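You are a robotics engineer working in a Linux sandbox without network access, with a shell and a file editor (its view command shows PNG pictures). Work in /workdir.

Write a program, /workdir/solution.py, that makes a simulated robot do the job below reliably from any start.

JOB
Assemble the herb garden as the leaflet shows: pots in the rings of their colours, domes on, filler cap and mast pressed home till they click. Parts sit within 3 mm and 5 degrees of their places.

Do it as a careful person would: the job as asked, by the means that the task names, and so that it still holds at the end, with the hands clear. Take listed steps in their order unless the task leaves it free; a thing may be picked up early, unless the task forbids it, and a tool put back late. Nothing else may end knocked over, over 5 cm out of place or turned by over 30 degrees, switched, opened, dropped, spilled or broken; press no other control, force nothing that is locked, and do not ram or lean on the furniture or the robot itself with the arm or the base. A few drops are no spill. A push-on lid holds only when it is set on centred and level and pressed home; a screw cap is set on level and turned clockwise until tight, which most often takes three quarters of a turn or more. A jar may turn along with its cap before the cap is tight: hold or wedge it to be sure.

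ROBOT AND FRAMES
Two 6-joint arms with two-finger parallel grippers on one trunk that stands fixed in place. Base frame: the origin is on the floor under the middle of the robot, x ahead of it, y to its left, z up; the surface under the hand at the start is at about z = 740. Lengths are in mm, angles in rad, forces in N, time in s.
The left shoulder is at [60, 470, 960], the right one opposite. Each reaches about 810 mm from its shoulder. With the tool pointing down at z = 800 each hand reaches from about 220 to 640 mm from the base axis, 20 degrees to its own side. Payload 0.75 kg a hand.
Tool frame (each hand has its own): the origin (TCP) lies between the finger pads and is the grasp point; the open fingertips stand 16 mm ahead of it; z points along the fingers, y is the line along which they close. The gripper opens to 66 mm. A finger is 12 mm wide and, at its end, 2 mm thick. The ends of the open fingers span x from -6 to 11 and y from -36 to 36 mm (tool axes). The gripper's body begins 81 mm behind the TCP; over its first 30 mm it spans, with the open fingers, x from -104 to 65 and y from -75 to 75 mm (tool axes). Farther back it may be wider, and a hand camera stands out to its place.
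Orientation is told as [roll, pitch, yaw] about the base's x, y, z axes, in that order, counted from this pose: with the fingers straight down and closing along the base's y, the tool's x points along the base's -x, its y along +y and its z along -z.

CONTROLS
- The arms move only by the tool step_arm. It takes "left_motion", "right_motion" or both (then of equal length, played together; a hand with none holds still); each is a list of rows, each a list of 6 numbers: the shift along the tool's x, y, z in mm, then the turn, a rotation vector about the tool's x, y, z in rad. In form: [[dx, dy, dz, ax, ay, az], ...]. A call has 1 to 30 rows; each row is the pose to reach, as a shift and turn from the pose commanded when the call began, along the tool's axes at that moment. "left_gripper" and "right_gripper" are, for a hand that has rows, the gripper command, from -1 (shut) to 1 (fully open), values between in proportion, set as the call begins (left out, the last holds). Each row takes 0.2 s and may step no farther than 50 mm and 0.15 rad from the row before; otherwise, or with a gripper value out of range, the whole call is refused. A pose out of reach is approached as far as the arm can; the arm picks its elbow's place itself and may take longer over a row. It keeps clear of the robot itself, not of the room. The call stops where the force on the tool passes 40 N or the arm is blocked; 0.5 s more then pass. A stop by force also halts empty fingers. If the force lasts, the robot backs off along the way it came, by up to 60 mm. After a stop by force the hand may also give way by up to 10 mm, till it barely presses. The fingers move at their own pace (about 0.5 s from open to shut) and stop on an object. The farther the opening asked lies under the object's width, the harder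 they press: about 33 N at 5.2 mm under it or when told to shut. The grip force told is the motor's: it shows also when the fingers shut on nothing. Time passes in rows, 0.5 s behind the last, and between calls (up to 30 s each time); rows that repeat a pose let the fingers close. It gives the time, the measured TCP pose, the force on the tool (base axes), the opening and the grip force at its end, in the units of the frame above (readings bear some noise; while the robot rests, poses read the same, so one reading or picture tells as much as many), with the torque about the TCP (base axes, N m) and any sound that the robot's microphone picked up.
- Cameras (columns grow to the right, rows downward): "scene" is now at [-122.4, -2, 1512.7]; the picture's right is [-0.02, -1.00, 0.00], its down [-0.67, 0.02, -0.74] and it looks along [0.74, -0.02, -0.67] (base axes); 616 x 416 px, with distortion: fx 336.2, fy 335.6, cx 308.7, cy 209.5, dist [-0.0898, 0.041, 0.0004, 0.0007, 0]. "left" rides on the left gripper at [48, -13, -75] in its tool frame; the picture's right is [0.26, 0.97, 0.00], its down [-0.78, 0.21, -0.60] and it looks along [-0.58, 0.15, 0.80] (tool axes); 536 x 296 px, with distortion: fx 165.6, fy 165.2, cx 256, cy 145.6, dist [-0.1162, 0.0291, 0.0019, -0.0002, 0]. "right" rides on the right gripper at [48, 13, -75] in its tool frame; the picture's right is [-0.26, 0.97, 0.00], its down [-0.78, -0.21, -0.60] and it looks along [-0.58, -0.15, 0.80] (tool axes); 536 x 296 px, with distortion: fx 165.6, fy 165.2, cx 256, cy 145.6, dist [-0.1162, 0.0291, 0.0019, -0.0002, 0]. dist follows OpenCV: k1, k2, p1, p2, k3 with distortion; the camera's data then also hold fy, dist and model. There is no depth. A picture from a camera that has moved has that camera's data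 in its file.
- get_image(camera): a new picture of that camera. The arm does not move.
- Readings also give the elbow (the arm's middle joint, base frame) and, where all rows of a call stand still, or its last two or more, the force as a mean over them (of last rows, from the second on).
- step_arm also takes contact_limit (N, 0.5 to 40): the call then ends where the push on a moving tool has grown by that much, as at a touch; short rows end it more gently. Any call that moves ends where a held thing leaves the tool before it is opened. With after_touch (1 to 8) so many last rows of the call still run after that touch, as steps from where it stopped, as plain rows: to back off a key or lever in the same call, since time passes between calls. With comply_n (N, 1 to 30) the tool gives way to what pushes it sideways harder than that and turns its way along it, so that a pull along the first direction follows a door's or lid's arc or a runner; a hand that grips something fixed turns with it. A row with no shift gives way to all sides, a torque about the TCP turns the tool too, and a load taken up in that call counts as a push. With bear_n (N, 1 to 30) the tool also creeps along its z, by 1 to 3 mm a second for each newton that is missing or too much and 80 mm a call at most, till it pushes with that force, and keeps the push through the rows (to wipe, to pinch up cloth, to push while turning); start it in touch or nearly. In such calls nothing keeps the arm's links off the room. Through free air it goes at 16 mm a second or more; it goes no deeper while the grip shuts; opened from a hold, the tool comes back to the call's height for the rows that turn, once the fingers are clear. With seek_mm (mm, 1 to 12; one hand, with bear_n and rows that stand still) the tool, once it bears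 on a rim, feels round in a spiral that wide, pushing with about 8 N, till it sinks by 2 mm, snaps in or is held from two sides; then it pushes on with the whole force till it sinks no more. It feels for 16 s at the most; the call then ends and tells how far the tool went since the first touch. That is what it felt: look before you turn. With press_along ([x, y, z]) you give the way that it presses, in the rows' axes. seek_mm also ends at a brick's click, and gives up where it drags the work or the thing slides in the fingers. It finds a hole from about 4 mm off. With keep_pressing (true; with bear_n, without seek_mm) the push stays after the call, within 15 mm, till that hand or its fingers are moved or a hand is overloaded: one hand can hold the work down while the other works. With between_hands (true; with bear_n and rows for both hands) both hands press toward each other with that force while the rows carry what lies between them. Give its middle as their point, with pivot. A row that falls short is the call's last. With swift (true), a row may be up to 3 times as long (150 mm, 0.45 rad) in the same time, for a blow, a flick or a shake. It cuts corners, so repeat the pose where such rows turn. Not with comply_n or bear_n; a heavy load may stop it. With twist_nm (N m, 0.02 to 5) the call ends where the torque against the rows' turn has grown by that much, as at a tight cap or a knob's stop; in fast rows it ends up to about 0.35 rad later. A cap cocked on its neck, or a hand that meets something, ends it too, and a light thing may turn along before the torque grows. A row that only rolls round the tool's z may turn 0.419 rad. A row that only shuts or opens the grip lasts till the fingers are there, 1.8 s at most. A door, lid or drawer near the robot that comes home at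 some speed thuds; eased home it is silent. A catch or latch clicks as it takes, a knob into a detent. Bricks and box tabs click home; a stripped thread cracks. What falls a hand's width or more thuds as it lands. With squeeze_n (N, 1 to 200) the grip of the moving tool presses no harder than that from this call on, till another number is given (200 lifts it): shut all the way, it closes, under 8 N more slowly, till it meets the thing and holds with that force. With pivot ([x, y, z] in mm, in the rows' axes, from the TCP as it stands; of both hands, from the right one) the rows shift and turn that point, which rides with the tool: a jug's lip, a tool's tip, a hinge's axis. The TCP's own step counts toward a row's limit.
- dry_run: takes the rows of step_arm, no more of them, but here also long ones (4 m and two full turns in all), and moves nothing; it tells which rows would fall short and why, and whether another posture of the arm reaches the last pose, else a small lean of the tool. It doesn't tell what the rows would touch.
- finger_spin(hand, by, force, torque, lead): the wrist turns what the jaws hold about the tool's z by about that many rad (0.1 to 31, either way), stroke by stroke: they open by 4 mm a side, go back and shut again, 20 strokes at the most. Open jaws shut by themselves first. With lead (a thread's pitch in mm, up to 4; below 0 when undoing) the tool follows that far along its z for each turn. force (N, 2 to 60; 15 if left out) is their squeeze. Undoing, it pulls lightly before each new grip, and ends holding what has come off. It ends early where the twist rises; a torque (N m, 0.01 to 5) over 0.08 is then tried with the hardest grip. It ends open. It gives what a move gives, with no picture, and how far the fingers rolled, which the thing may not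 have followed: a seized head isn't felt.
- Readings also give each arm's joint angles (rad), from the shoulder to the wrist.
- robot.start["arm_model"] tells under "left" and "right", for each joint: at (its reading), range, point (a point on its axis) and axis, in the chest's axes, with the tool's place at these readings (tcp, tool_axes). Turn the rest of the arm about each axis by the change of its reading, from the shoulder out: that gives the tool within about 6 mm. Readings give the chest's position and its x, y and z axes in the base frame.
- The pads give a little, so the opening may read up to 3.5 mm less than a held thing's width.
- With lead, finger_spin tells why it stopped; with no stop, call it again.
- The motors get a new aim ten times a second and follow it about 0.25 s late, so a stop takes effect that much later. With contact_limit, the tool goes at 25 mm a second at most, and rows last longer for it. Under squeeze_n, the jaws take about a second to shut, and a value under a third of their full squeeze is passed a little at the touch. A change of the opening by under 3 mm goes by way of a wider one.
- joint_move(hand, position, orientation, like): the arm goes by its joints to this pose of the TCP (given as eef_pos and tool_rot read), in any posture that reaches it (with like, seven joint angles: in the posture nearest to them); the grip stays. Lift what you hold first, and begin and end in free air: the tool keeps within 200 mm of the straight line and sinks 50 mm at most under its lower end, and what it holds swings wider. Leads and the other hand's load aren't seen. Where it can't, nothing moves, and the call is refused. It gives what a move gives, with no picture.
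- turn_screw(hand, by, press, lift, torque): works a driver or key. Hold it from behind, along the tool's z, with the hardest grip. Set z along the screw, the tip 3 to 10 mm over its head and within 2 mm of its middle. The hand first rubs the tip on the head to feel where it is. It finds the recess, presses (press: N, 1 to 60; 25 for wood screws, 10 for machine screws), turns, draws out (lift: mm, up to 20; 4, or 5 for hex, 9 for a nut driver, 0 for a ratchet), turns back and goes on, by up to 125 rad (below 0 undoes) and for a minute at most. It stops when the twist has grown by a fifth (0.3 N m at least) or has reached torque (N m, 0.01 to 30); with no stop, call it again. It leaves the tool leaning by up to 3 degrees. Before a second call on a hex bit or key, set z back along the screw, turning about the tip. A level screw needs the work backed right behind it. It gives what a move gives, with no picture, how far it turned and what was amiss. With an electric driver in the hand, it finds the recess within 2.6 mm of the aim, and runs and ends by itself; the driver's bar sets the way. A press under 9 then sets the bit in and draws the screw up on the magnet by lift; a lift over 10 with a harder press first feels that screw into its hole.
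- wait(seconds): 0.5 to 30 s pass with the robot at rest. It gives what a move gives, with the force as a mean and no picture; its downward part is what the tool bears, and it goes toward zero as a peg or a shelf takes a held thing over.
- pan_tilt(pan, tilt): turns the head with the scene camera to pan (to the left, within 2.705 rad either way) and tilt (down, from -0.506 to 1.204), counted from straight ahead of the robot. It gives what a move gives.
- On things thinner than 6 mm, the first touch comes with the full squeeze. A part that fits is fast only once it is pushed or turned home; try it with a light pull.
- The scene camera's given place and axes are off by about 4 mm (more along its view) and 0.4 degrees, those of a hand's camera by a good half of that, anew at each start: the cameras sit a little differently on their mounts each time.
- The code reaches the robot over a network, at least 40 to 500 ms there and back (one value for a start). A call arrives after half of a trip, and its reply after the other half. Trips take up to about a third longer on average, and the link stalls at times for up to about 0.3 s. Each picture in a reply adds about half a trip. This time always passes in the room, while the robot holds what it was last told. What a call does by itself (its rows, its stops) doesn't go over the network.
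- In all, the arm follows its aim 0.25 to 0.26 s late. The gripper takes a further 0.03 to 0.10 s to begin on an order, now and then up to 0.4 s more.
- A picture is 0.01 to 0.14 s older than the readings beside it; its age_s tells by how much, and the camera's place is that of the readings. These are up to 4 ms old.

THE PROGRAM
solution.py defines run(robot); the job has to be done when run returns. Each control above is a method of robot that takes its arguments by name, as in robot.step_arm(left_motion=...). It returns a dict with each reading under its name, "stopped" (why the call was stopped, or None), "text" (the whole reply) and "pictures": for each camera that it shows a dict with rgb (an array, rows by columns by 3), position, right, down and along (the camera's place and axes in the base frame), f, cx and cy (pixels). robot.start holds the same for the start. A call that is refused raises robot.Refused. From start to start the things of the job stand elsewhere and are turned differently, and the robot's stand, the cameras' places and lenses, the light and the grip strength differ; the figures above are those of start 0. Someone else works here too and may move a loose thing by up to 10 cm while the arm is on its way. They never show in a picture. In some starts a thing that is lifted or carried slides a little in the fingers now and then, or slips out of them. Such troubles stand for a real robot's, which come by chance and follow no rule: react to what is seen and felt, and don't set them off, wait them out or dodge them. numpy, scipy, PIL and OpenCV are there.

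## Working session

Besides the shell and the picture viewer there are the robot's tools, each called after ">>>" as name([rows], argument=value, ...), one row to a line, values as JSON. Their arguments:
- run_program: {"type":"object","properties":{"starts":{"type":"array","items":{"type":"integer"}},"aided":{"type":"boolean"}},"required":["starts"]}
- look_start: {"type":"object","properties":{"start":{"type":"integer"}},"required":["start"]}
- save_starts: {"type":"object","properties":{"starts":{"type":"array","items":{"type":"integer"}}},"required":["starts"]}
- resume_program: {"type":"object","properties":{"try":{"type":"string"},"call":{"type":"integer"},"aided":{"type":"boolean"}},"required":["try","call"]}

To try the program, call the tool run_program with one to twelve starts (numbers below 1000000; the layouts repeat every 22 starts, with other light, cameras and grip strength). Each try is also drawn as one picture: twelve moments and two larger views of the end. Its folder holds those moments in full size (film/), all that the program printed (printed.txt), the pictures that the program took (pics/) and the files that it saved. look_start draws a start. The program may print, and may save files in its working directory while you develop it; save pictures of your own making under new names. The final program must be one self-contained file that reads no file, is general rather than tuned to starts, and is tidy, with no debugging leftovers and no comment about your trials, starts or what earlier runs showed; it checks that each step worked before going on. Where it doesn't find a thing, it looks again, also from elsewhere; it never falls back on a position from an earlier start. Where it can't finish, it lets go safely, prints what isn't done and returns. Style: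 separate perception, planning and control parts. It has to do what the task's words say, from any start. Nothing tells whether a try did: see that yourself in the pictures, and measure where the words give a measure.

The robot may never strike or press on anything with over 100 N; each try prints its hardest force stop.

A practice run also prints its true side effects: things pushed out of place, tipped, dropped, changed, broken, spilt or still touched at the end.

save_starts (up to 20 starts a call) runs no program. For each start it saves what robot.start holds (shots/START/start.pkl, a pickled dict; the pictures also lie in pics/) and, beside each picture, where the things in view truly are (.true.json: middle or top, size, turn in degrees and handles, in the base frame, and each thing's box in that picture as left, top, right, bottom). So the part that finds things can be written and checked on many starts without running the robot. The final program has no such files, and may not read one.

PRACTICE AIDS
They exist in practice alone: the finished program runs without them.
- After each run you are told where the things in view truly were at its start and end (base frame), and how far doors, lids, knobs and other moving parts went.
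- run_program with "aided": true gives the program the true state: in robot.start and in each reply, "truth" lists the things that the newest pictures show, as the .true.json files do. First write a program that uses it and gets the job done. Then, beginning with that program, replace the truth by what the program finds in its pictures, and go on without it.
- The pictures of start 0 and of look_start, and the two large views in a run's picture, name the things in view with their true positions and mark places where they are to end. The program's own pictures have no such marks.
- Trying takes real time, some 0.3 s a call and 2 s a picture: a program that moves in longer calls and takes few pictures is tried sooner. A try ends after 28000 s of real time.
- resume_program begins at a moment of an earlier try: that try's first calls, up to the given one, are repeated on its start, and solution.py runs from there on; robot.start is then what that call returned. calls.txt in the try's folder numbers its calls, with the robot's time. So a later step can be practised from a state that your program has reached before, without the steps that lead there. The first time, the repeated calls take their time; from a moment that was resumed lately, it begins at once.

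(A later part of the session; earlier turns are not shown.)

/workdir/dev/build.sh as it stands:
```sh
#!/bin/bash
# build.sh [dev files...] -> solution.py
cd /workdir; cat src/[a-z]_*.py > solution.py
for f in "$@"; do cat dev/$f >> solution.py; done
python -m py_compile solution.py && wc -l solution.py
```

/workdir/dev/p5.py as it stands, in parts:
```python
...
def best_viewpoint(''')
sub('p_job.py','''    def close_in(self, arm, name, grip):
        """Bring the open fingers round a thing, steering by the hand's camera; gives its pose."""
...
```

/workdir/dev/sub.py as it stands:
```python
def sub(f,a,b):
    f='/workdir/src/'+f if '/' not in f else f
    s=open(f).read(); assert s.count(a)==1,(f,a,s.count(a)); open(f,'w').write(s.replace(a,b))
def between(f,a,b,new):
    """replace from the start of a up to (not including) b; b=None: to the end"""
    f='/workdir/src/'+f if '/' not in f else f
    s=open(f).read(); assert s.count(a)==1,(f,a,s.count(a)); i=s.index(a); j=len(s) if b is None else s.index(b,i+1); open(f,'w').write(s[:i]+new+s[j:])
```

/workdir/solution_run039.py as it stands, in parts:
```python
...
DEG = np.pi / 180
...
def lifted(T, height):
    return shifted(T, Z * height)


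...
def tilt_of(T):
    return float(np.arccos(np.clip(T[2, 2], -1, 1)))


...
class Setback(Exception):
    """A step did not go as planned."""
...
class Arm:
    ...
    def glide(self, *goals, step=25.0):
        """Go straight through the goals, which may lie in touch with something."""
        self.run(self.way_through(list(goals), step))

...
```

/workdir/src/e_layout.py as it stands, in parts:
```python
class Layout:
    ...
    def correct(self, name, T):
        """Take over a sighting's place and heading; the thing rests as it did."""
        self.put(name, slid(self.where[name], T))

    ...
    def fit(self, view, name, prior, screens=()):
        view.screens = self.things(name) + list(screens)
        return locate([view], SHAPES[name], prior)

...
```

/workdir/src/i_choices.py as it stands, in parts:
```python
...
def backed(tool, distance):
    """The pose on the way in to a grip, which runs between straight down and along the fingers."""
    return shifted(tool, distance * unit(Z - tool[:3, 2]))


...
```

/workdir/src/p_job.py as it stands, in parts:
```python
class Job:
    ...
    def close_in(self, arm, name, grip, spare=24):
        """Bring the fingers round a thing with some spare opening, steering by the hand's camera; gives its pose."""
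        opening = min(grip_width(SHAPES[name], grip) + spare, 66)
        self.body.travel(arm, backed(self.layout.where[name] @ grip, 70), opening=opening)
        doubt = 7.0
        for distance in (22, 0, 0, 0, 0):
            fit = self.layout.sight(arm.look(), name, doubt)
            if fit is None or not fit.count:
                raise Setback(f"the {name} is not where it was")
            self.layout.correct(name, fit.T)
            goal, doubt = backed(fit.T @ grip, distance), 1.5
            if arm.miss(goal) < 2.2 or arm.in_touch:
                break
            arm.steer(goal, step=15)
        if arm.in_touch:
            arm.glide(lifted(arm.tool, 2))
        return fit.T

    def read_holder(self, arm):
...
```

View /workdir/m.png

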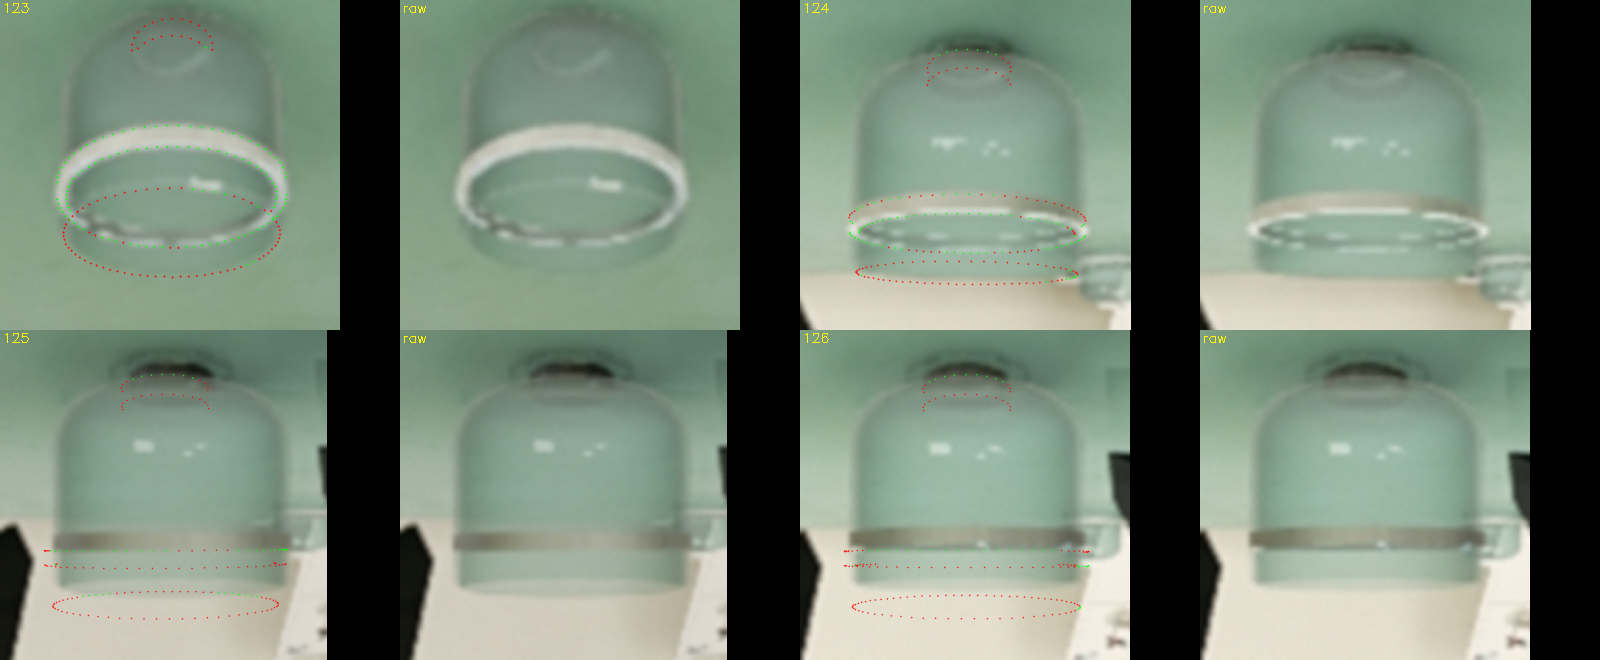

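```bash
cd /workdir/dev; cat > t2.py <<'E'
from sub import sub
sub('p_job.py','''            if fit is None or not fit.count:
                raise Setback(f"the {name} is not where it was")
            self.layout.correct(name, fit.T)
            goal, doubt = backed(fit.T @ grip, distance), 1.5
''','''            if fit and fit.count:
                lies = fit.T
                self.layout.correct(name, lies)
            elif distance or tilt_of(lies) < 45 * DEG:  # a tipped part may not show up from very near
                raise Setback(f"the {name} is not where it was")
            goal, doubt = backed(lies @ grip, distance), 1.5
''')
sub('p_job.py','''        doubt = 7.0
        for distance in (22''','''        lies, doubt = self.layout.where[name], 7.0
        for distance in (22''')
sub('p_job.py','''            arm.glide(lifted(arm.tool, 2))
        return fit.T
''','''            arm.glide(lifted(arm.tool, 2))
        return lies
''')
E
python t2.py; cat ends.py; python ends.py 34 35 37 38 2>&1 | tail -70
```

```text
from base import *
import os
cache='/workdir/dev/ends.pkl'; C=pickle.load(open(cache,'rb')) if os.path.exists(cache) else {}
for r in sys.argv[1:]:
    for d in sorted(glob.glob('/workdir/runs/%03d_*'%int(r))):
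        if d not in C and os.path.exists(d+'/log.pkl'):
            L=pickle.load(open(d+'/log.pkl','rb')); C[d]=[v['truth'] for v in L['views'] if v['hand']=='scene'][-1]
pickle.dump(C,open(cache,'wb'))
print(list(C.values())[0][:2])
R={}
for d,t in C.items():
    if int(d.split('/')[-1][:3]) not in map(int,sys.argv[1:]): continue
    W=tposes(t); 
    if 'trough' not in W: continue
    rel={}
    for n,T in W.items():
        p=apply(inv(W['trough']),T[:3,3])
        if 'dome' in n: n=min(RING_XY,key=lambda c:abs(RING_XY[c][0]-p[0]))+' dome'
        if n in PARTS:
            S=np.eye(4); m=n
            while m!='trough': S=PARTS[m].seat@S; m=PARTS[m].base
            rel[n]=(p-S[:3,3])[:2]
    for c in RING_XY: rel[c+' d-p']=rel[c+' dome']-rel[c+' pot']
    for n,v in rel.items(): R.setdefault(n,[]).append(v)
    print(d[-12:],' '.join('%s(%.1f,%.1f)'%(n[0]+n.split()[-1][0] if ' ' in n else n,*rel[n]) for n in ['deck','green pot','green dome','yellow pot','yellow dome','purple pot','purple dome','cap','float','mast'] if n in rel))
for n,v in R.items(): v=np.array(v); print(n,v.mean(0),v.std(0),'max %.1f'%np.linalg.norm(v-v.mean(0),axis=1).max())
[{'name': 'herb trough', 'centre': [373.0, -25.0, 776.0], 'size': [280.0, 177.0, 72.0], 'yaw': -108.0, 'tilt': 0, 'foot_top_z': [740.0, 812.0]}, {'name': 'float gauge', 'centre': [351.0, -127.0, 791.0], 'size': [30.0, 30.0, 82.0], 'yaw': -81.0, 'tilt': 0, 'foot_top_z': [750.0, 832.0]}]
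034_start345 deck(-1.0,0.5) gp(-2.2,1.3) gd(-4.2,1.3) yp(-3.2,1.3) yd(-3.2,1.3) pp(-2.2,1.3) pd(-2.2,0.3) cap(-2.0,-0.5) mast(0.0,-0.5)
034_start346 deck(0.2,0.1) gp(-0.9,1.2) gd(-1.8,0.8) yp(-1.5,0.7) yd(-0.2,0.2) pp(-0.8,-0.3) pd(-1.6,1.5) cap(-0.3,-0.7) mast(-0.2,-0.0)
034_start347 deck(-0.4,1.0) gp(-2.3,0.9) gd(-1.1,0.1) yp(-3.0,1.5) yd(-2.8,0.5) pp(-1.5,1.5) pd(-1.7,2.5) cap(-0.3,1.1) float(-0.2,0.3) mast(-0.4,-0.1)
034_start348 deck(-1.0,1.5) gp(-2.2,3.3) gd(-2.2,4.3) yp(-2.2,2.3) yd(-2.2,2.3) pp(-2.2,2.3) pd(-2.2,2.3) cap(-1.0,0.5) mast(0.0,0.5)
034_start349 deck(0.1,1.0) gp(-2.0,2.3) gd(-1.6,1.4) yp(-1.3,2.5) yd(-1.8,1.2) pp(-2.8,2.7) pd(-1.9,3.1) cap(0.1,2.0) float(-0.0,0.9) mast(-0.5,0.4)
034_start350 deck(-0.4,1.0) gp(-2.7,2.9) gd(-3.7,2.6) yp(-1.0,1.9) yd(-1.3,2.9) pp(-2.7,2.3) pd(-2.5,1.3) cap(-1.3,0.9) float(0.0,-0.6) mast(0.5,0.1)
034_start351 deck(-1.3,0.5) gp(-3.3,3.0) gd(-3.3,1.0) yp(-3.3,1.8) yd(-2.3,1.8) pp(-2.3,1.7) pd(-2.3,0.7) cap(-1.8,-0.3) mast(0.2,-0.5)
034_start352 deck(-1.1,-0.1) gp(-3.3,0.7) gd(-2.3,0.9) yp(-3.0,1.5) yd(-1.8,0.7) pp(-2.5,1.3) pd(-3.7,2.1) cap(-1.3,0.9) mast(-0.4,-0.1)
034_start353 deck(-1.0,-0.5) gp(-2.2,1.3) gd(-2.2,0.3) yp(-1.2,1.3) yd(-1.2,0.3) pp(-1.2,0.3) pd(-1.2,-0.7) cap(-1.0,-1.5) mast(1.0,-0.5)
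034_start354 deck(-0.2,0.1) gp(-2.3,0.9) gd(-2.3,0.9) yp(-1.8,0.7) yd(-2.0,1.7) pp(-1.5,1.5) pd(-1.3,0.5) cap(-0.3,1.1) mast(0.7,-0.8)
034_start355 deck(-1.0,0.5) gp(-3.2,1.3) gd(-2.2,0.3) yp(-3.2,1.3) yd(-3.2,0.3) pp(-3.2,1.3) pd(-2.2,1.3) cap(-1.0,0.5) float(0.0,-0.5) mast(-1.0,-0.5)
034_start357 deck(-1.0,-0.5) gp(-2.2,0.3) gd(-2.2,-0.7) yp(-2.2,0.3) yd(-1.2,-0.7) pp(-3.2,0.3) pd(-2.2,0.3) cap(-1.0,-0.5) float(0.0,-0.5) mast(0.0,-0.5)
035_start359 deck(-1.0,0.5) gp(-2.2,1.3) gd(-2.2,1.3) yp(-2.2,2.3) yd(-2.2,1.3) pp(-2.2,1.3) pd(-2.2,1.3) cap(-1.0,0.5) mast(0.0,-0.5)
035_start360 deck(0.6,1.2) gp(0.4,2.5) gd(0.6,1.5) yp(-0.1,2.1) yd(0.9,2.3) pp(0.4,1.9) pd(1.2,3.1) cap(0.9,0.3) float(1.0,-0.4) mast(0.5,0.1)
035_start361 deck(0.1,1.0) gp(-0.3,0.9) gd(-0.3,0.9) yp(0.0,2.0) yd(0.4,1.1) pp(-1.1,1.3) pd(-1.5,2.2) cap(0.5,1.1) mast(-0.0,-0.6)
035_start363 deck(-0.0,0.5) gp(-0.2,0.3) gd(-0.2,0.3) yp(-1.2,1.3) yd(-0.2,0.3) pp(-0.2,0.3) pd(0.8,1.3) cap(-0.0,0.5) mast(-1.0,-0.5)
035_start364 deck(-1.1,0.6) gp(-3.5,2.3) gd(-3.5,2.3) yp(-3.2,2.2) yd(-3.2,2.2) pp(-2.9,2.1) pd(-1.9,2.5) cap(-1.1,1.1) mast(0.8,0.4)
035_start365 deck(-0.8,0.6) gp(-2.0,2.3) gd(-2.0,2.3) yp(-2.2,2.1) yd(-1.8,1.2) pp(-2.4,1.8) pd(-2.0,0.9) cap(-1.3,0.3) mast(0.9,-0.2)
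035_start366 deck(-0.8,0.6) gp(-1.6,1.4) gd(-0.7,1.8) yp(-0.9,1.6) yd(-0.9,1.6) pp(-1.5,2.2) pd(-1.1,1.3) cap(-0.4,0.7) float(0.4,-0.1) mast(-0.0,-0.6)
035_start367 deck(-0.0,1.5) gp(-0.2,1.3) gd(-1.2,1.3) yp(-0.2,1.3) yd(-1.2,1.3) pp(-0.2,2.3) pd(-1.2,2.3) cap(-0.0,1.5) float(0.0,0.5) mast(0.0,0.5)
035_start368 deck(-1.2,1.5) gp(-2.9,1.9) gd(-2.5,1.0) yp(-2.2,2.1) yd(-2.2,2.1) pp(-3.7,2.3) pd(-2.8,2.7) cap(-0.8,1.6) mast(-1.4,-0.1)
035_start369 deck(0.2,0.8) gp(-1.0,1.3) gd(-0.1,1.6) yp(-1.5,2.5) yd(-0.3,1.9) pp(-1.4,1.8) pd(-1.7,2.8) cap(-0.1,0.9) float(0.3,-0.5) mast(0.8,-0.2)
035_start370 deck(-0.5,0.6) gp(-1.5,-0.2) gd(-0.6,0.2) yp(-1.7,0.7) yd(-0.8,1.1) pp(-1.5,0.7) pd(-1.5,0.7) cap(-0.1,1.2) mast(19.4,2.4)
035_start371 deck(0.5,0.1) gp(-1.2,0.5) gd(-1.2,0.5) yp(-1.8,1.2) yd(-1.4,0.3) pp(-1.5,2.2) pd(-1.1,1.3) cap(-0.4,0.7) mast(-0.0,-0.6)
037_start369 deck(-0.5,0.1) gp(-1.0,0.7) gd(-1.0,0.7) yp(-0.9,1.4) yd(-0.7,0.4) pp(-0.6,1.0) pd(-1.4,-0.2) cap(-0.3,0.4) float(0.8,-0.3) mast(0.8,-0.1)
037_start370 deck(-1.1,-0.1) gp(-2.3,0.9) gd(-1.3,1.1) yp(-2.0,1.7) yd(-1.8,0.7) pp(-1.3,0.5) pd(-1.3,0.5) cap(-1.1,-0.1) mast(-0.2,-1.1)
037_start377 deck(-1.3,0.5) gp(-3.3,3.0) gd(-2.3,2.0) yp(-2.3,1.8) yd(-2.3,0.8) pp(-2.3,0.7) pd(-1.3,0.7) cap(-0.8,-0.3) float(-0.8,0.7) mast(0.2,0.5)
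037_start378 deck(0.8,-0.2) gp(-0.3,1.0) gd(0.3,-0.9) yp(0.1,0.5) yd(0.1,0.5) pp(0.2,0.9) pd(1.5,0.3) cap(1.3,0.8) float(0.4,0.4) mast(0.5,0.1)
037_start379 deck(1.0,-0.5) gp(0.8,-0.7) gd(0.8,-1.7) yp(-0.2,-0.7) yd(-0.2,-0.7) pp(-0.2,0.3) pd(-0.2,-0.7) cap(1.0,0.5) float(1.0,0.5) mast(0.0,-0.5)
037_start380 deck(-0.7,1.0) gp(-1.2,1.7) gd(-1.2,1.7) yp(-0.9,1.4) yd(-0.7,0.4) pp(-1.8,1.8) pd(-1.6,0.8) cap(-0.3,0.4) float(-0.2,-0.5) mast(0.8,-0.1)
037_start381 deck(-1.0,1.5) gp(-1.2,2.3) gd(-1.2,2.3) yp(-1.2,1.3) yd(-1.2,2.3) pp(-2.2,2.3) pd(-1.2,2.3) cap(-1.0,0.5) mast(0.0,0.5)
037_start382 deck(-0.2,0.1) gp(-0.6,2.3) gd(0.6,1.5) yp(0.1,1.1) yd(0.1,1.1) pp(-0.3,0.7) pd(0.6,1.0) cap(-0.1,0.1) float(0.2,-1.6) mast(-0.2,-1.1)
037_start383 deck(0.8,-0.2) gp(-1.3,0.7) gd(-1.0,-0.3) yp(0.1,0.5) yd(0.1,0.5) pp(-0.8,0.6) pd(-0.4,-0.3) cap(0.3,0.5) mast(-0.4,-0.2)
037_start384 deck(-0.8,1.4) gp(-1.6,1.6) gd(-1.3,0.7) yp(-1.5,2.1) yd(-1.2,1.1) pp(-2.6,3.2) pd(-2.0,1.3) cap(-1.2,2.1) float(-0.8,1.0) mast(-0.7,0.7)
037_start385 deck(1.0,-0.5) gp(-0.2,-0.7) gd(0.8,-1.7) yp(0.8,0.3) yd(0.8,-0.7) pp(-0.2,0.3) pd(0.8,0.3) cap(1.0,-0.5) float(0.0,1.5) mast(0.0,0.5)
037_start386 deck(-0.7,-0.3) gp(-1.4,-0.1) gd(-0.6,-1.9) yp(-2.0,-0.6) yd(-1.6,-1.5) pp(-3.0,-0.2) pd(-2.1,0.2) cap(-0.7,0.2) float(-0.2,-0.0) mast(-0.2,-0.0)
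038_start387 deck(0.3,0.5) gp(-0.1,0.8) gd(-1.1,0.7) yp(-0.1,0.9) yd(0.9,0.9) pp(-1.1,1.0) pd(-0.1,1.1) cap(-0.2,1.3) float(59.0,-11.7) mast(-1.2,0.5)
038_start388 deck(-0.8,0.5) gp(-1.3,2.3) gd(-1.0,1.3) yp(-1.2,1.6) yd(-0.9,0.6) pp(-1.4,1.8) pd(-1.1,0.9) cap(-1.1,0.6) float(0.3,-0.5) mast(-0.5,0.4)
038_start389 deck(-0.0,0.5) gp(-2.2,2.3) gd(-1.2,1.3) yp(-0.2,1.3) yd(-0.2,1.3) pp(-0.2,1.3) pd(-0.2,0.3) float(0.0,-0.5) mast(0.0,0.5)
Traceback (most recent call last):
  File "/workdir/dev/ends.py", line 23, in <module>
    for c in RING_XY: rel[c+' d-p']=rel[c+' dome']-rel[c+' pot']
                                    ~~~^^^^^^^^^^^
KeyError: 'yellow dome'
```

```bash
cd /workdir; cat src/n_fitting.py src/m_arm.py; sed -n 227,290p src/c_parts.py
```

```text
PUSHES = (12, 12, 15, 15, 20, 25)


class Fitting:
    """Sets a held part on its seat, steering by the camera of this hand or of the other one."""

    UNSURE = slack_of(2.5, 2.0, 1.5, 1.5)
    DRIFT = slack_of(0.3, 0.6, 0.25, 0.25)

    def __init__(self, body, arm):
        self.body, self.layout, self.arm = body, body.layout, arm
        self.name, self.part = arm.cargo, PARTS[arm.cargo]
        self.eye = body.other(arm) if self.part.watch else arm
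        self.posts = itertools.cycle(self.part.watch[1:] if self.part.watch else ())
        self.seat, self.held, self.slack = self.layout.seat(self.name), arm.held, self.UNSURE
        self.lip = self.part.corner[2] if self.part.corner else self.part.entry
        self.poise = max(4.0, self.lip / 5) if self.part.clicks else 1.0 if self.part.loose else 0.0

    def offset(self):
        """The part's pose, counted from its seat."""
        return inv(self.seat) @ self.arm.tool @ self.held

    def height(self):
        return self.offset()[2, 3]

    def depth(self):
        return self.lip - self.height()

    def is_in(self):
        """Whether the part is too low to be resting on the rim of its seat."""
        return self.depth() > 4

    def stray(self, aim=(0, 0)):
        return norm(self.offset()[:2, 3] - aim)

    def tool_for(self, offset):
        return self.seat @ offset @ inv(self.held)

    def measure(self, touched=False):
        arm, part, watched = self.arm, self.part, self.eye is not self.arm
        if watched and touched:
            self.follow_slip()
        view, loose = self.eye.look(), slip_slack(arm.tool, self.held)
        hand = [(hand_shape(arm.opening), arm.tool)] if watched else []
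        base = self.layout.sight(view, part.base, 3.0, hand + [(part.shape, arm.tool @ self.held)])
        if base is None:
            raise Setback(f"the {part.base} is not where it was")
        offset = self.offset()
        anchor = Fit(arm.tool @ self.held)
        if watched:
            anchor = base.carrying(part.seat @ offset, view.sight_slack(anchor.T[:3, 3]))
        slack = Fit(anchor.T, self.slack).loosened(0.4 * loose if touched else self.DRIFT).slack
        found = self.layout.track(view, self.name, anchor, slack, loose, hand)
        if found is None:
            raise Setback(f"the {self.name} is not seen in the hand")
        fit, anchored = found
        self.slack, self.held = fit.slack, inv(arm.tool) @ fit.T
        self.seat = anchored @ inv(offset) if watched else base.T @ part.seat
        if not watched or tilt_of(inv(arm.held) @ self.held) > 6 * DEG:
            arm.held = self.held

    def measure_anew(self):
        """Measure from the watching hand's next viewpoint."""
        seat, (heading, lean) = self.layout.seat(self.name), next(self.posts)
        target = apply(seat, self.part.watch[0])
        self.body.face(self.eye, target, 200, heading + (yaw_of(seat) - bearing(self.eye.side, target)) / DEG, lean)
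        self.measure()

    def follow_slip(self):
        """Let the holding hand's own camera tell whether the part has slid."""
        slip = self.body.check_hold(self.arm)
        if norm(apply(slip, PINCH) - PINCH) + 50 * norm(rotvec(slip[:3, :3])) > 4:
            self.held, self.slack = slip @ self.held, self.UNSURE

    def take_bearings(self):
        if self.part.watch:
            self.measure_anew()
            self.measure_anew()
            self.follow_slip()
        else:
            self.measure()

    def line_up(self, aim):
        """Come down in steps until the part hangs straight over the aim (x and y from its seat)."""
        hover = self.part.entry + self.part.clear
        for step in range(10):
            goal = self.tool_for(pose((*aim, hover if step else hover + 6)))
            self.arm.steer(*([] if self.part.loose else [lifted(goal, 5)]), goal, step=8)
            self.measure()
            if self.is_in():
                return
            allowed = (1.4 if self.part.loose else 0.8) + 0.1 * step
            if self.height() < hover + 4 and self.stray(aim) < allowed:
                if self.part.watch and not self.part.corner:
                    self.measure_anew()
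                if self.stray(aim) < allowed + 0.2:
                    return
        if self.stray(aim) > 3:
            raise Setback(f"the {self.name} does not line up with its seat")

    def tucking(self, aim, x, y):
        """The tool's poses that dip that corner into the hole, push it against the walls, and level the part there."""
        rise = min(10.0, abs(y) / 5)
        depth, inset, push = 2 + 0.6 * rise, 1.7 + 0.18 * rise, 1.7 + 0.13 * rise

        def tipped(height, outward, share):
            corner = np.r_[(x, y) + outward * np.sign((x, y)) + share * aim, self.lip + height]
            tilt = rot(share * rise / 2 * np.array([-1 / y, 1 / x, 0]))
            return self.tool_for(pose(corner, tilt) @ pose((-x, -y, 0)))

        dipped = tipped(-depth, -inset, 1)
        return [tipped(3, -inset, 1), dipped, dipped, tipped(-depth, push, 1),
                tipped(-min(depth + 3, self.lip - 1), push, 0), tipped(self.poise - self.lip, 0, 0)]

    def lower(self, aim):
        """Lower the part into its seat; if it has corners, by the first of them that the arm can dip."""
        part, arm = self.part, self.arm
        for signs in itertools.product((1, -1), repeat=2) if part.corner else ():
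            way = self.tucking(aim, *np.multiply(part.corner[:2], signs))
            if arm.can_reach(way):
                return arm.glide(*way, step=2.5)
        arm.glide(self.tool_for(pose((*aim, self.lip - 11) if part.watch else Z * self.poise)), step=4)

    def insert(self, aim):
        """Lower the part, and push it on the farther the surer it is in; tells whether it went in."""
        self.lower(aim)
        for extra in (0, 0, 0, 0) if self.part.clicks else (0, 3, 6, 9):
            self.measure(touched=True)
            if self.height() < max(self.poise + 3.5, self.part.clicks * self.lip / 2):
                return True
            if not self.is_in():
                return False
            target = max(self.poise - extra, self.height() - 2.5 * self.depth())
            self.arm.glide(self.tool_for(pose(Z * target)), step=5)
        return self.depth() > self.lip / 3

    def centre(self):
        """Even out the play that a loose part has in its seat."""
        for step in range(12 if self.part.loose else 0):
            if self.stray() < 0.75 + 0.06 * step and self.height() < self.poise + 2:
                break
            self.arm.steer(self.tool_for(pose(Z * self.poise)), step=8)
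            self.measure()

    def press_home(self):
        """Press until the catch clicks; between pushes, lift the part a little and set it straight.

        A tight part gets one push only, for the hand can wedge it; let go, it settles and can be pressed from the top.
        """
        for newtons in PUSHES:
            self.arm.press(max(self.height(), 0), newtons)
            if self.arm.link.catch == "shut" or not self.part.loose:
                return
            self.measure(touched=True)
            self.arm.glide(self.tool_for(pose(Z * (max(self.height(), 0) + 3))), step=2)
            self.measure(touched=True)
            self.centre()
        raise Setback(f"the {self.name} does not click")

    def seat_part(self):
        """Where the part does not go in, aim against the last miss, and later also a little to each side."""
        self.take_bearings()
        miss = np.zeros(2)
        for probe in ((0, 0), (0, 0), (0, 0), (1.2, 0), (0, 1.2), (-1.2, 0), (0, -1.2)):
            aim = probe - np.clip(0.3 * miss, -1, 1)
            self.line_up(aim)
            if self.insert(aim):
                self.centre()
                return self.press_home() if self.part.clicks else None
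            miss = self.offset()[:2, 3] - aim
            self.arm.glide(lifted(self.arm.tool, max(self.part.entry + self.part.clear + 3 - self.height(), 4)), step=5)
            self.slack = Fit(self.seat, self.slack).loosened(0.5 * self.UNSURE).slack
        raise Setback(f"the {self.name} does not go in")


# ======================================================================
# Control
# ======================================================================

class Setback(Exception):
    """A step did not go as planned."""


# A picture or a reading that makes no sense counts as a setback too.
SETBACKS = (Setback, ArithmeticError, LookupError, ValueError)


class Link:
    """Calls the robot's controls, hands the readings to the arms, and keeps the last sound that a catch made."""

    def __init__(self, robot):
        self.robot, self.start = robot, robot.start
        self.arms, self.catch = [], None

    def __call__(self, control, **arguments):
        try:
            reply = getattr(self.robot, control)(**arguments)
        except self.robot.Refused as refusal:
            raise Setback(f"{control} was refused: {refusal}") from None
        for sound in re.findall("snap|click|pop", str(reply.get("heard"))):
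            self.catch = "open" if sound == "pop" else "shut"
        for arm in self.arms:
            if arm.side + "_eef_pos" in reply:
                arm.note(reply)
        return reply


class Arm:
    """Moves one tool to true poses, making up for the joints' offsets, play and softness."""

    STIFFNESS = np.array([170.0, 280.0, 280.0, 85.0, 250.0, 12.0])
    TOUCH = 13.0

    def __init__(self, link, side):
        self.link, self.side = link, side
        self.home = leaning(SHOULDER[side] + (280, 0, 70), 0, 0)
        self.offsets = np.zeros(6)
        self.trim = np.zeros((2, 6))
        self.going = np.zeros(6)
        self.strain = np.zeros(6)
        self.cargo, self.held, self.span = None, None, 0.0
        link.arms.append(self)
        self.note(link.start)
        self.command = self.read
        self.camera = HandCamera(link.start["pictures"][side], self.read, self.opening)

    @property
    def q(self):
        return self.read_q + self.offsets

    @property
    def tool(self):
        return chain(self.side, self.q)[0]

    def note(self, reply):
        side = self.side
        self.opening = reply[side + "_opening"]
        self.in_touch = norm(reply[side + "_contact_force"]) > self.TOUCH
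        self.read_q = np.delete(reply[side + "_joint angles"], 2)
        turn = Rotation.from_euler("xyz", reply[side + "_tool_rot"]).as_matrix()
        self.note_pose(pose(reply[side + "_eef_pos"], turn @ FINGERS_DOWN))

    def note_pose(self, read):
        """Refine the coarse joint readings by the finer reading of the tool's pose."""
        scale = np.array([1, 1, 1, 200, 200, 200.0])
        jacobian = arm_jacobian(self.side, self.read_q) * scale[:, None]
        miss = twist_between(chain(self.side, self.read_q)[0], read) * scale
        self.read_q = self.read_q + np.linalg.solve(jacobian.T @ jacobian + 100 * np.eye(6), jacobian.T @ miss)
        self.read = read

    def look(self):
        picture = self.link("get_image", camera=self.side)["pictures"][self.side]
        self.note_pose(self.camera.read_tool(picture))
        return self.camera.view(picture, self.tool, self.opening)

    def lead(self, q, going):
        """How far each joint's aim must lie ahead of it while it goes down (-1) or up (1)."""
        torque = gravity_torque(self.side, q)
        middle = np.array([0, -5, -6, 0, 0, 0]) - torque * (0, 2.9, 0, 10, 8, 10)
        play = np.array([2.5, 12 + 1.1 * torque[1], 7.3, 2.5, 3, 3])
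        return (middle + going * play) / 1000 + self.trim.mean(0) + going * (self.trim[1] - self.trim[0]) / 2

    def rows(self, path, forces=0.0):
        """The poses to command so that the joints follow the path and the tool pushes with the forces."""
        aims, before = [], self.q + self.strain
        for q, force in zip(path, np.broadcast_to(forces, (len(path), 3))):
            self.strain = arm_jacobian(self.side, q)[:3].T @ force / 1000 / self.STIFFNESS
            aim = q + self.strain
            self.going = np.clip(self.going + (aim - before) / 0.0008, -1, 1)
            aims.append(chain(self.side, aim - self.offsets + self.lead(q, self.going))[0])
            before = aim
        return aims

    def run(self, path, opening=None):
        play({self: self.rows(path)}, **({} if opening is None else self.fingers(opening)))

    def learn(self, wanted):
        """Adjust the leads by what the last free move fell short of the wanted joint angles."""
        if self.in_touch:
            return
        short = np.clip(wanted - self.q, -0.03, 0.03)
        share = np.array([1 - self.going, 1 + self.going]) / 2
        self.trim += short * (0.3 + 0.7 * share) * (0.4, 0.7, 0.5, 0.15, 0.2, 0.15)

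    def miss(self, goal):
        twist = twist_between(self.tool, goal)
        return norm(twist[:3]) + 60 * norm(twist[3:])

    def trace(self, goals, step, spare):
        poses = [T for a, b in zip([self.tool] + goals, goals) for T in straight(a, b, step)]
        return follow(self.side, self.q, poses, spare)

    def can_reach(self, goals):
        return self.trace(goals, 2.5, 0.3) is not None

    def way_through(self, goals, step):
        path = self.trace(goals, step, 0.0)
        if path is None:
            raise Setback(f"the {self.side} arm cannot reach there")
        return path

    def glide(self, *goals, step=25.0):
        """Go straight through the goals, which may lie in touch with something."""
        self.run(self.way_through(list(goals), step))

    def steer(self, *goals, step):
        """Go straight through goals in free air."""
        path = self.way_through(list(goals), step)
        self.run(path)
        self.learn(path[-1])

    def press(self, depth, newtons):
        """Go straight down, push, and ease off to a light touch that cannot pull on the work."""
        path = self.way_through([lifted(self.tool, -depth)], 2.0)
        way = self.rows(path, -Z)
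        push = self.rows(path[-1:] * 6, -np.outer(np.linspace(2, newtons, 6), Z))
        play({self: way + push + push[-1:] * 3 + push[-2::-2]})
        self.strain = np.zeros(6)

    def fingers(self, opening):
        return {self.side + "_gripper": float(np.clip(opening / 33 - 1, -1, 1))}

    def grip(self, opening):
        play({self: [self.command] * 2}, **self.fingers(opening))

    def feel_cargo(self):
        """The fingers close much farther once a held part has left them."""
        if self.cargo and self.opening < self.span / 2:
            lost, self.cargo = self.cargo, None
            raise Setback(f"the {lost} has slipped out of the hand")

    def release(self):
        self.grip(self.opening + 12)
        self.glide(drawn_in(self.side, backed(self.tool, 45), REACH), step=12)

    def park(self):
        self.link("joint_move", hand=self.side, position=self.home[:3, 3].tolist(), orientation=[0, 0, 0])
        self.command = self.home


def play(aims, **options):
    """Send each arm through its poses and let it settle; all lists are equally long."""
    arms = list(aims)
    frames, before = [], [arm.command for arm in arms]
    for frame in zip(*aims.values()):
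        twists = [twist_between(a, b) for a, b in zip(before, frame)]
        count = 1 + int(max(max(norm(t[:3]) / 45, norm(t[3:]) / 0.14) for t in twists))
        frames += [[nudged(a, t * (k + 1) / count) for a, t in zip(before, twists)] for k in range(count)]
        before = frame
    frames.append(before)
    for first in range(0, len(frames), 30):
        chunk = frames[first:first + 30]
        for k, arm in enumerate(arms):
            local = [inv(arm.command) @ frame[k] for frame in chunk]
            options[arm.side + "_motion"] = [np.r_[T[:3, 3], rotvec(T[:3, :3])].tolist() for T in local]
        reply = arms[0].link("step_arm", **options)
        cut_short = reply["stopped"] or "out of reach" in reply["text"]
        for arm, last in zip(arms, chunk[-1]):
            arm.command = arm.read if cut_short else last
        if cut_short:
            raise Setback(reply["stopped"] or "a pose was out of reach")
class Part:
    """How a part is held and where it goes.

    It looks the same after a turn by 1 / folds, sits at `seat` on its base,
    first meets the base when it is `entry` above that seat, and is lined up `clear` above that.
    Where it hides its seat from the hand that holds it, the other hand watches: `watch` gives
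    the point to look at, and the headings and leans (degrees) of the viewpoints, all counted from the seat.
    A tight part without a lead-in goes in corner first: `corner` gives that corner's
    x and y, and how far above the seat it meets the hole. A `loose` part has to be centred by hand.
    It can rest on the table at the `tilts` (degrees about its x axis, the steadiest first);
    the `spare_grips` serve only to move it or to turn it over.
    """

    def __init__(self, shape, hand, grips, folds, base, seat, entry, clear=4, watch=None, corner=None,
                 loose=False, clicks=False, tilts=(0,), spare_grips=()):
        self.shape, self.hand, self.grips = shape, hand, grips
        self.turns = [upright(0, 0, 0, 2 * np.pi * k / folds) for k in range(folds)]
        self.base, self.seat, self.entry, self.clear = base, pose(seat), entry, clear
        self.watch, self.corner, self.loose, self.clicks = watch, corner, loose, clicks
        self.tilts, self.spare_grips = tilts, list(spare_grips)


def grip_width(shape, grip):
    return shape.width_at(apply(grip, PINCH), grip[:3, 1])


ROUND = 24
# The deck settles against the trough's left and rear walls; pots and domes make up for that within their play.
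POT_XY = {colour: (x + 1.2, y - 0.85) for colour, (x, y) in RING_XY.items()}
PARTS = {
    "float": Part(FLOAT, "right", grips_at((0, 0, 70), (20, 30, 10, 40, 50)), ROUND, "trough", (*GAUGE_XY, 10), 12,
                  tilts=(0, 99, 90), spare_grips=both_rolls((0, 0, 11), (40, 52, 62, 95))
                  + both_rolls((0, 0, 7), (125,)) + both_rolls((0, 0, 45), (60, 95, 130))),
    "deck": Part(DECK, "left", grips_at((*HANDLE_XY, 18), (15, 25, 5, 35)), 1, "trough", (0, 0, LEDGE_Z), 30,
                 watch=((80, 10, 15), (131, 35), (181, 28)), corner=(132, 62, 10),
                 spare_grips=both_rolls((*HANDLE_XY, 18), (15, 35), np.pi) + grips_at((*HANDLE_XY, 18), (55,), np.pi)
                 + grips_at((*HANDLE_XY, 18), (45, 55))),
    "cap": Part(CAP, "right", grips_at((0, 0, 12), (15, 25, 5, 35, 45)), ROUND, "deck", (*NECK_XY, 6.3), 12,
                loose=True, clicks=True, tilts=(0, 90, 180),
                spare_grips=both_rolls((0, 0, 11), (35, 55)) + both_rolls((0, 0, 8.5), (90,))
                + both_rolls((0, 0, 6), (125, 145, 170))),
    **{colour + " pot": Part(POTS[colour], "right", grips_at((0, 0, 57.5), (20, 30, 10, 40, 50)), ROUND,
                             "deck", (*xy, -40), 46, loose=True, tilts=(0, 80),
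                             spare_grips=both_rolls((0, 0, 50), (35, 50, 65, 80, 110, 130)))
       for colour, xy in POT_XY.items()},
    **{colour + " dome": Part(DOME, "right", grips_at((0, 0, 22), (25, 35, 15, 45, 5)), ROUND,
                              "deck", (*xy, 10.7), 8, corner=(-16, 16, 8), loose=True, tilts=(0, 180, 90),
                              spare_grips=both_rolls((0, 0, 16), (35, 55, 90, 125, 145)))
       for colour, xy in POT_XY.items()},
    "mast": Part(MAST, "right", grips_at((0, 0, 170), (45, 40, 50)) + grips_at((-3, 0, 170), (58,)), 4,
                 "trough", (*SOCKET_XY, 22), 50, clear=7, watch=((0, 0, 58), (23, 35), (76, 30)), clicks=True,
                 tilts=(90, 0), spare_grips=both_rolls((-3, 0, 115), (70, 90, 110))
                 + both_rolls((-3, 0, 170), (75, 90)) + both_rolls((-3, 0, 60), (90, 110, 130))),
    "lamp": Part(LAMP, "left", grips_at((0, -30.5, 13.5), (45, 40, 49, 35), np.pi / 2)
                 + grips_at((-32, -74.5, 11), (35, 42, 25)), 1, "mast", (0, 0, TENON_Z), 30,
                 watch=((0, 0, 15), (128, 32), (202, 32)), tilts=(0, -90, 170),
                 spare_grips=both_rolls((0, -30.5, 5), (135, 145, 190), np.pi / 2)
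                 + both_rolls((0, -33.5, 12), (0, 20, -30), np.pi / 2) + grips_at((0, -33.5, 14), (55,), np.pi / 2)
                 + both_rolls((32, -74.5, 11), (20, 42), np.pi) + both_rolls((-32, -74.5, 11), (20,))
                 + both_rolls((32, -74.5, 3), (145,), np.pi) + both_rolls((-32, -74.5, 3), (145,))),
}
SHAPES = {"trough": TROUGH, "leaflet": LEAFLET, "holder": HOLDER, **{name: part.shape for name, part in PARTS.items()}}
```

```bash
cd /workdir/dev; ./build.sh; python unused.py; awk 'length>120{print FILENAME": "FNR}' ../solution.py; python -m pyflakes ../solution.py 2>&1 | head; grep -n -i "start[0-9 ]\|run [0-9]\|trial\|TODO\|debug\|open(\|pickle\|truth" ../solution.py | head -20; diff <(cat ../src_run037/*.py) ../solution.py | head -300
```

```text
2328 solution.py
default never set likely_starts count
default never set clear_spots count
unused __len__
unused __call__
python3.13: No module named pyflakes
133:        start = self.planes[:, :3] @ eye + self.planes[:, 3] - grow
136:        crossing = -start / rate
641:    def is_open(self, pixels):
661:        seen &= view.is_open(view.project(points))
692:        likeness = (drop / (np.abs(drop) + 0.4)).clip(0) * self.view.is_open(line[:, 2:-2])
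735:    """Fit the shape's edges from the start pose on, held loosely to the prior.
784:        trials = leaders[:, None] + scale * draws[::30]
785:        leaders = trials[np.arange(12), merit(trials.reshape(-1, 6)).reshape(12, -1).argmax(1)]
800:    return max((refine(views, shape, start, prior) for start in starts), key=merit)
953:        samples = view.sample(log, pixels[view.is_open(pixels)][None])[0]
981:            self.plans[colour, z] = np.where(self.view.is_open(pixels), self.view.sample(known, pixels), 0.15)
1177:    """The poses after the start on the straight way to the goal."""
1281:        near_start = first_gap - 2 + 0.15 * np.linalg.norm(tips - ends[0][0, :3], axis=1)
1564:        self.robot, self.start = robot, robot.start
2243:        start = self.layout.where["trough"]
182a183
>         self.bands = []
217a219,222
>     def _spokes(self, radius):
>         turns = np.linspace(0, 2 * np.pi, max(16, int(2 * np.pi * radius / self.spacing)), endpoint=False)
>         return np.c_[np.cos(turns), np.sin(turns), 0 * turns]
> 
219,221c224
<         count = max(16, int(2 * np.pi * radius / self.spacing))
<         turns = np.arange(count) * 2 * np.pi / count
<         radial = np.c_[np.cos(turns), np.sin(turns), 0 * turns]
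---
>         radial = self._spokes(radius)
228a232,236
>     def band(self, corners, tint):
>         """The two outlines of a ring about the z axis whose section has those (radius, height) corners."""
>         radial = self._spokes(corners[0][0])
>         self.bands.append((np.stack([radial * r + Z * z for r, z in corners], 1), np.cross(Z, radial), tint))
> 
247a256,260
>         for corners, tangents, tint in self.bands:
>             across = unit(np.cross(tangents, corners[:, 0] - eye))
>             for outward in (across, -across):
>                 outmost = np.einsum("nkj,nj->nk", corners, outward).argmax(1)
>                 rows.append(self._add(corners[np.arange(len(corners)), outmost], tangents, outward, tint, 1.0))
385c398
<     shape.circle(13.7, 0, "dark", weight=2)
---
>     shape.circle(14.2, 0, "dark", weight=2)
413,414c426
<     shape.circle(24, 8, "bright")
<     shape.circle(20.3, 8, "bright", side=-1)
---
>     shape.band([(24, 8), (24, 10.7), (22, 8)], "bright")
545c557,558
<                   tilts=(0, 99, 90), spare_grips=both_rolls((0, 0, 11), (40, 52, 62, 95))),
---
>                   tilts=(0, 99, 90), spare_grips=both_rolls((0, 0, 11), (40, 52, 62, 95))
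>                   + both_rolls((0, 0, 7), (125,)) + both_rolls((0, 0, 45), (60, 95, 130))),
548c561,562
<                  spare_grips=both_rolls((*HANDLE_XY, 18), (15, 35, 55), np.pi) + grips_at((*HANDLE_XY, 18), (45, 55))),
---
>                  spare_grips=both_rolls((*HANDLE_XY, 18), (15, 35), np.pi) + grips_at((*HANDLE_XY, 18), (55,), np.pi)
>                  + grips_at((*HANDLE_XY, 18), (45, 55))),
552c566
<                 + both_rolls((0, 0, 6), (125, 145))),
---
>                 + both_rolls((0, 0, 6), (125, 145, 170))),
555c569,570
<                              spare_grips=both_rolls((0, 0, 50), (35, 50, 65, 80))) for colour, xy in POT_XY.items()},
---
>                              spare_grips=both_rolls((0, 0, 50), (35, 50, 65, 80, 110, 130)))
>        for colour, xy in POT_XY.items()},
562c577,578
<                  tilts=(90, 0), spare_grips=both_rolls((-3, 0, 115), (70, 90, 110))),
---
>                  tilts=(90, 0), spare_grips=both_rolls((-3, 0, 115), (70, 90, 110))
>                  + both_rolls((-3, 0, 170), (75, 90)) + both_rolls((-3, 0, 60), (90, 110, 130))),
567c583,585
<                  + both_rolls((0, -33.5, 12), (0, 20), np.pi / 2) + grips_at((0, -33.5, 14), (55,), np.pi / 2)),
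---
>                  + both_rolls((0, -33.5, 12), (0, 20, -30), np.pi / 2) + grips_at((0, -33.5, 14), (55,), np.pi / 2)
>                  + both_rolls((32, -74.5, 11), (20, 42), np.pi) + both_rolls((-32, -74.5, 11), (20,))
>                  + both_rolls((32, -74.5, 3), (145,), np.pi) + both_rolls((-32, -74.5, 3), (145,))),
869c887
<         if fit.support > (0.33 if base else 0.45) and fit.count > 20:
---
>         if fit.support > (0.33 if base or tilt_of(fit.T) > 45 * DEG else 0.45) and fit.count > 20:
977c995
<         """The likeliest fit of the shape resting at that tilt whose edges have at least that support, or None."""
---
>         """The fits of the shape resting at that tilt whose edges have at least that support, the likeliest first."""
981c999
<         best, most = None, 0.0
---
>         merits = {}
984c1002
<             if scores[k, i, j] < max(0.4, most - 0.95):
---
>             if scores[k, i, j] < max(0.4, max(merits.values(), default=0) - (1.1 if tilt else 0.95)):
988,990c1006,1007
<             if fit.support > least and fit.count > 15 and scores[k, i, j] + fit.support > most:
<                 best, most = fit, scores[k, i, j] + fit.support
<                 best.T = slid(guess, fit.T)
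---
>             if fit.support > least and fit.count > 15:
>                 fit.T, merits[fit] = slid(guess, fit.T), scores[k, i, j] + fit.support
992c1009
<         return best
---
>         return sorted(merits, key=merits.get, reverse=True)
996,1004c1013,1021
<         yaws, least = SEARCHES[name]
<         fits = [self.find(SHAPES[name], 0, yaws, least)]
<         if may_have_fallen:
<             step = 15 if len(yaws) == 1 else 6
<             fits += [self.find(SHAPES[name], tilt, yaws if tilt == 180 else range(0, 360, step), 0.6)
<                      for tilt in PARTS[name].tilts if tilt]
<         fits = [fit for fit in fits if fit]
<         good = [fit for fit in fits if all(fit.support > other.support - 0.07 for other in fits)]
<         return max(good, key=lambda fit: fit.count).T if good else None
---
>         shape, (yaws, least) = SHAPES[name], SEARCHES[name]
>         fits = self.find(shape, 0, yaws, min(least, 0.58) if may_have_fallen else least)[:1]
>         for tilt in filter(None, PARTS[name].tilts if may_have_fallen else ()):
>             fits += self.find(shape, tilt, yaws if tilt == 180 else range(0, 360, 15 if len(yaws) == 1 else 6), 0.58)
>         if not fits:
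>             return None
>         best = max(fits, key=lambda fit: fit.support)
>         is_close = norm(best.T[:3, 3] - self.view.eye) < 400
>         return max((fit for fit in fits if fit.support > best.support - (0.14 if is_close else 0.05)), key=Fit.weight).T
1330a1348,1349
> SKEWS = [[np.eye(4)]] + [[pose(PINCH - abs(a) * size / 6 * Z, rot(size * DEG * np.array([a, 0, b]))) @ pose(-PINCH)
>                           for a in (-0.8, 0, 0.8) for b in (-1, 0, 1) if a or b] for size in (14, 28)]
1411c1430
< def clear_spots(side, room, count=4):
---
> def clear_spots(side, room, count=6):
1455,1458c1474,1484
<         """The tool's pose in the part's frame by which to take it, or None."""
<         options = [self.best_tool(lies, grip, self.part.turns) for grip in self.grips]
<         costs = self.after_grip + [cost for cost, _ in options]
<         return inv(lies) @ options[costs.argmin()][1] if costs.min() < np.inf else None
---
>         """The tool's poses in the part's frame before and after the fingers close on it, or None.
> 
>         Where no grip is in reach, the fingers come a little askew, and the part turns as they close.
>         """
>         for skews in SKEWS:
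>             options = [(*self.best_tool(lies, grip @ skew, self.part.turns), after, skew)
>                        for grip, after in zip(self.grips, self.after_grip) for skew in skews]
>             cost, tool, after, skew = min(options, key=lambda option: option[0] + option[2])
>             if cost + after < np.inf:
>                 return inv(lies) @ tool, inv(lies) @ tool @ inv(skew)
>         return None
1713a1740
>     LOOKOUTS = ((600, 330, 0), (420, 300, -25), (520, 60, 0), (270, 230, 0))
1770c1797
<             for x, y, turn in ((600, 330, 0), (420, 300, -25 * sign), (520, 60, 0)) if arm.cargo is None else ():
---
>             for x, y, turn in self.LOOKOUTS if arm.cargo is None else ():
1772c1799
<                     self.face(arm, np.array([x, sign * y, TABLE_Z]), 330, turn, 20)
---
>                     self.face(arm, np.array([x, sign * y, TABLE_Z]), 330, sign * turn, 20)
1787,1790c1814,1815
<             lost = search(layout, *seen, lost)
<         for name in layout.handled.intersection(sought, layout.where):
<             with suppress(Setback):
<                 self.inspect(name)
---
>             missing = search(layout, *seen, lost)
>             lost = [name for name in lost if name in missing or name in layout.handled and not self.inspect(name)]
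1798c1823
<         """Take a close look at how a part lies that may have fallen."""
---
>         """Take a close look at how a part lies that may have fallen; tells whether it is seen."""
1800,1802c1825,1830
<         if arm.cargo is None:
<             self.face(arm, SHAPES[name].middle(self.layout.where[name]), 220, 0, 25)
<             search(self.layout, arm.look(), self.hands(arm), [name])
---
>         for turn, lean in ((0, 25), (-35, 10), (35, 10)) if arm.cargo is None else ():
>             with suppress(Setback):
>                 self.face(arm, SHAPES[name].middle(self.layout.where[name]), 220, turn, lean)
>                 if not search(self.layout, arm.look(), self.hands(arm), [name]):
>                     return True
>         return False
2048c2076
<         doubt = 7.0
---
>         lies, doubt = self.layout.where[name], 7.0
2051c2079,2082
<             if fit is None or not fit.count:
---
>             if fit and fit.count:
>                 lies = fit.T
>                 self.layout.correct(name, lies)
>             elif distance or tilt_of(lies) < 45 * DEG:  # a tipped part may not show up from very near
2053,2054c2084
<             self.layout.correct(name, fit.T)
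<             goal, doubt = backed(fit.T @ grip, distance), 1.5
---
>             goal, doubt = backed(lies @ grip, distance), 1.5
2060c2090
<         return fit.T
---
>         return lies
2080,2082c2110,2111
<         if cost == np.inf:
<             grip = Regrasp(part, seat, room).next_grip(where[name])
<         if grip is None:
---
>         plan = (grip, grip) if cost < np.inf else Regrasp(part, seat, room).next_grip(where[name])
>         if plan is None:
2084c2113,2114
<         lies = self.close_in(arm, name, grip)
---
>         approach, grip = plan
>         lies = self.close_in(arm, name, approach)
```

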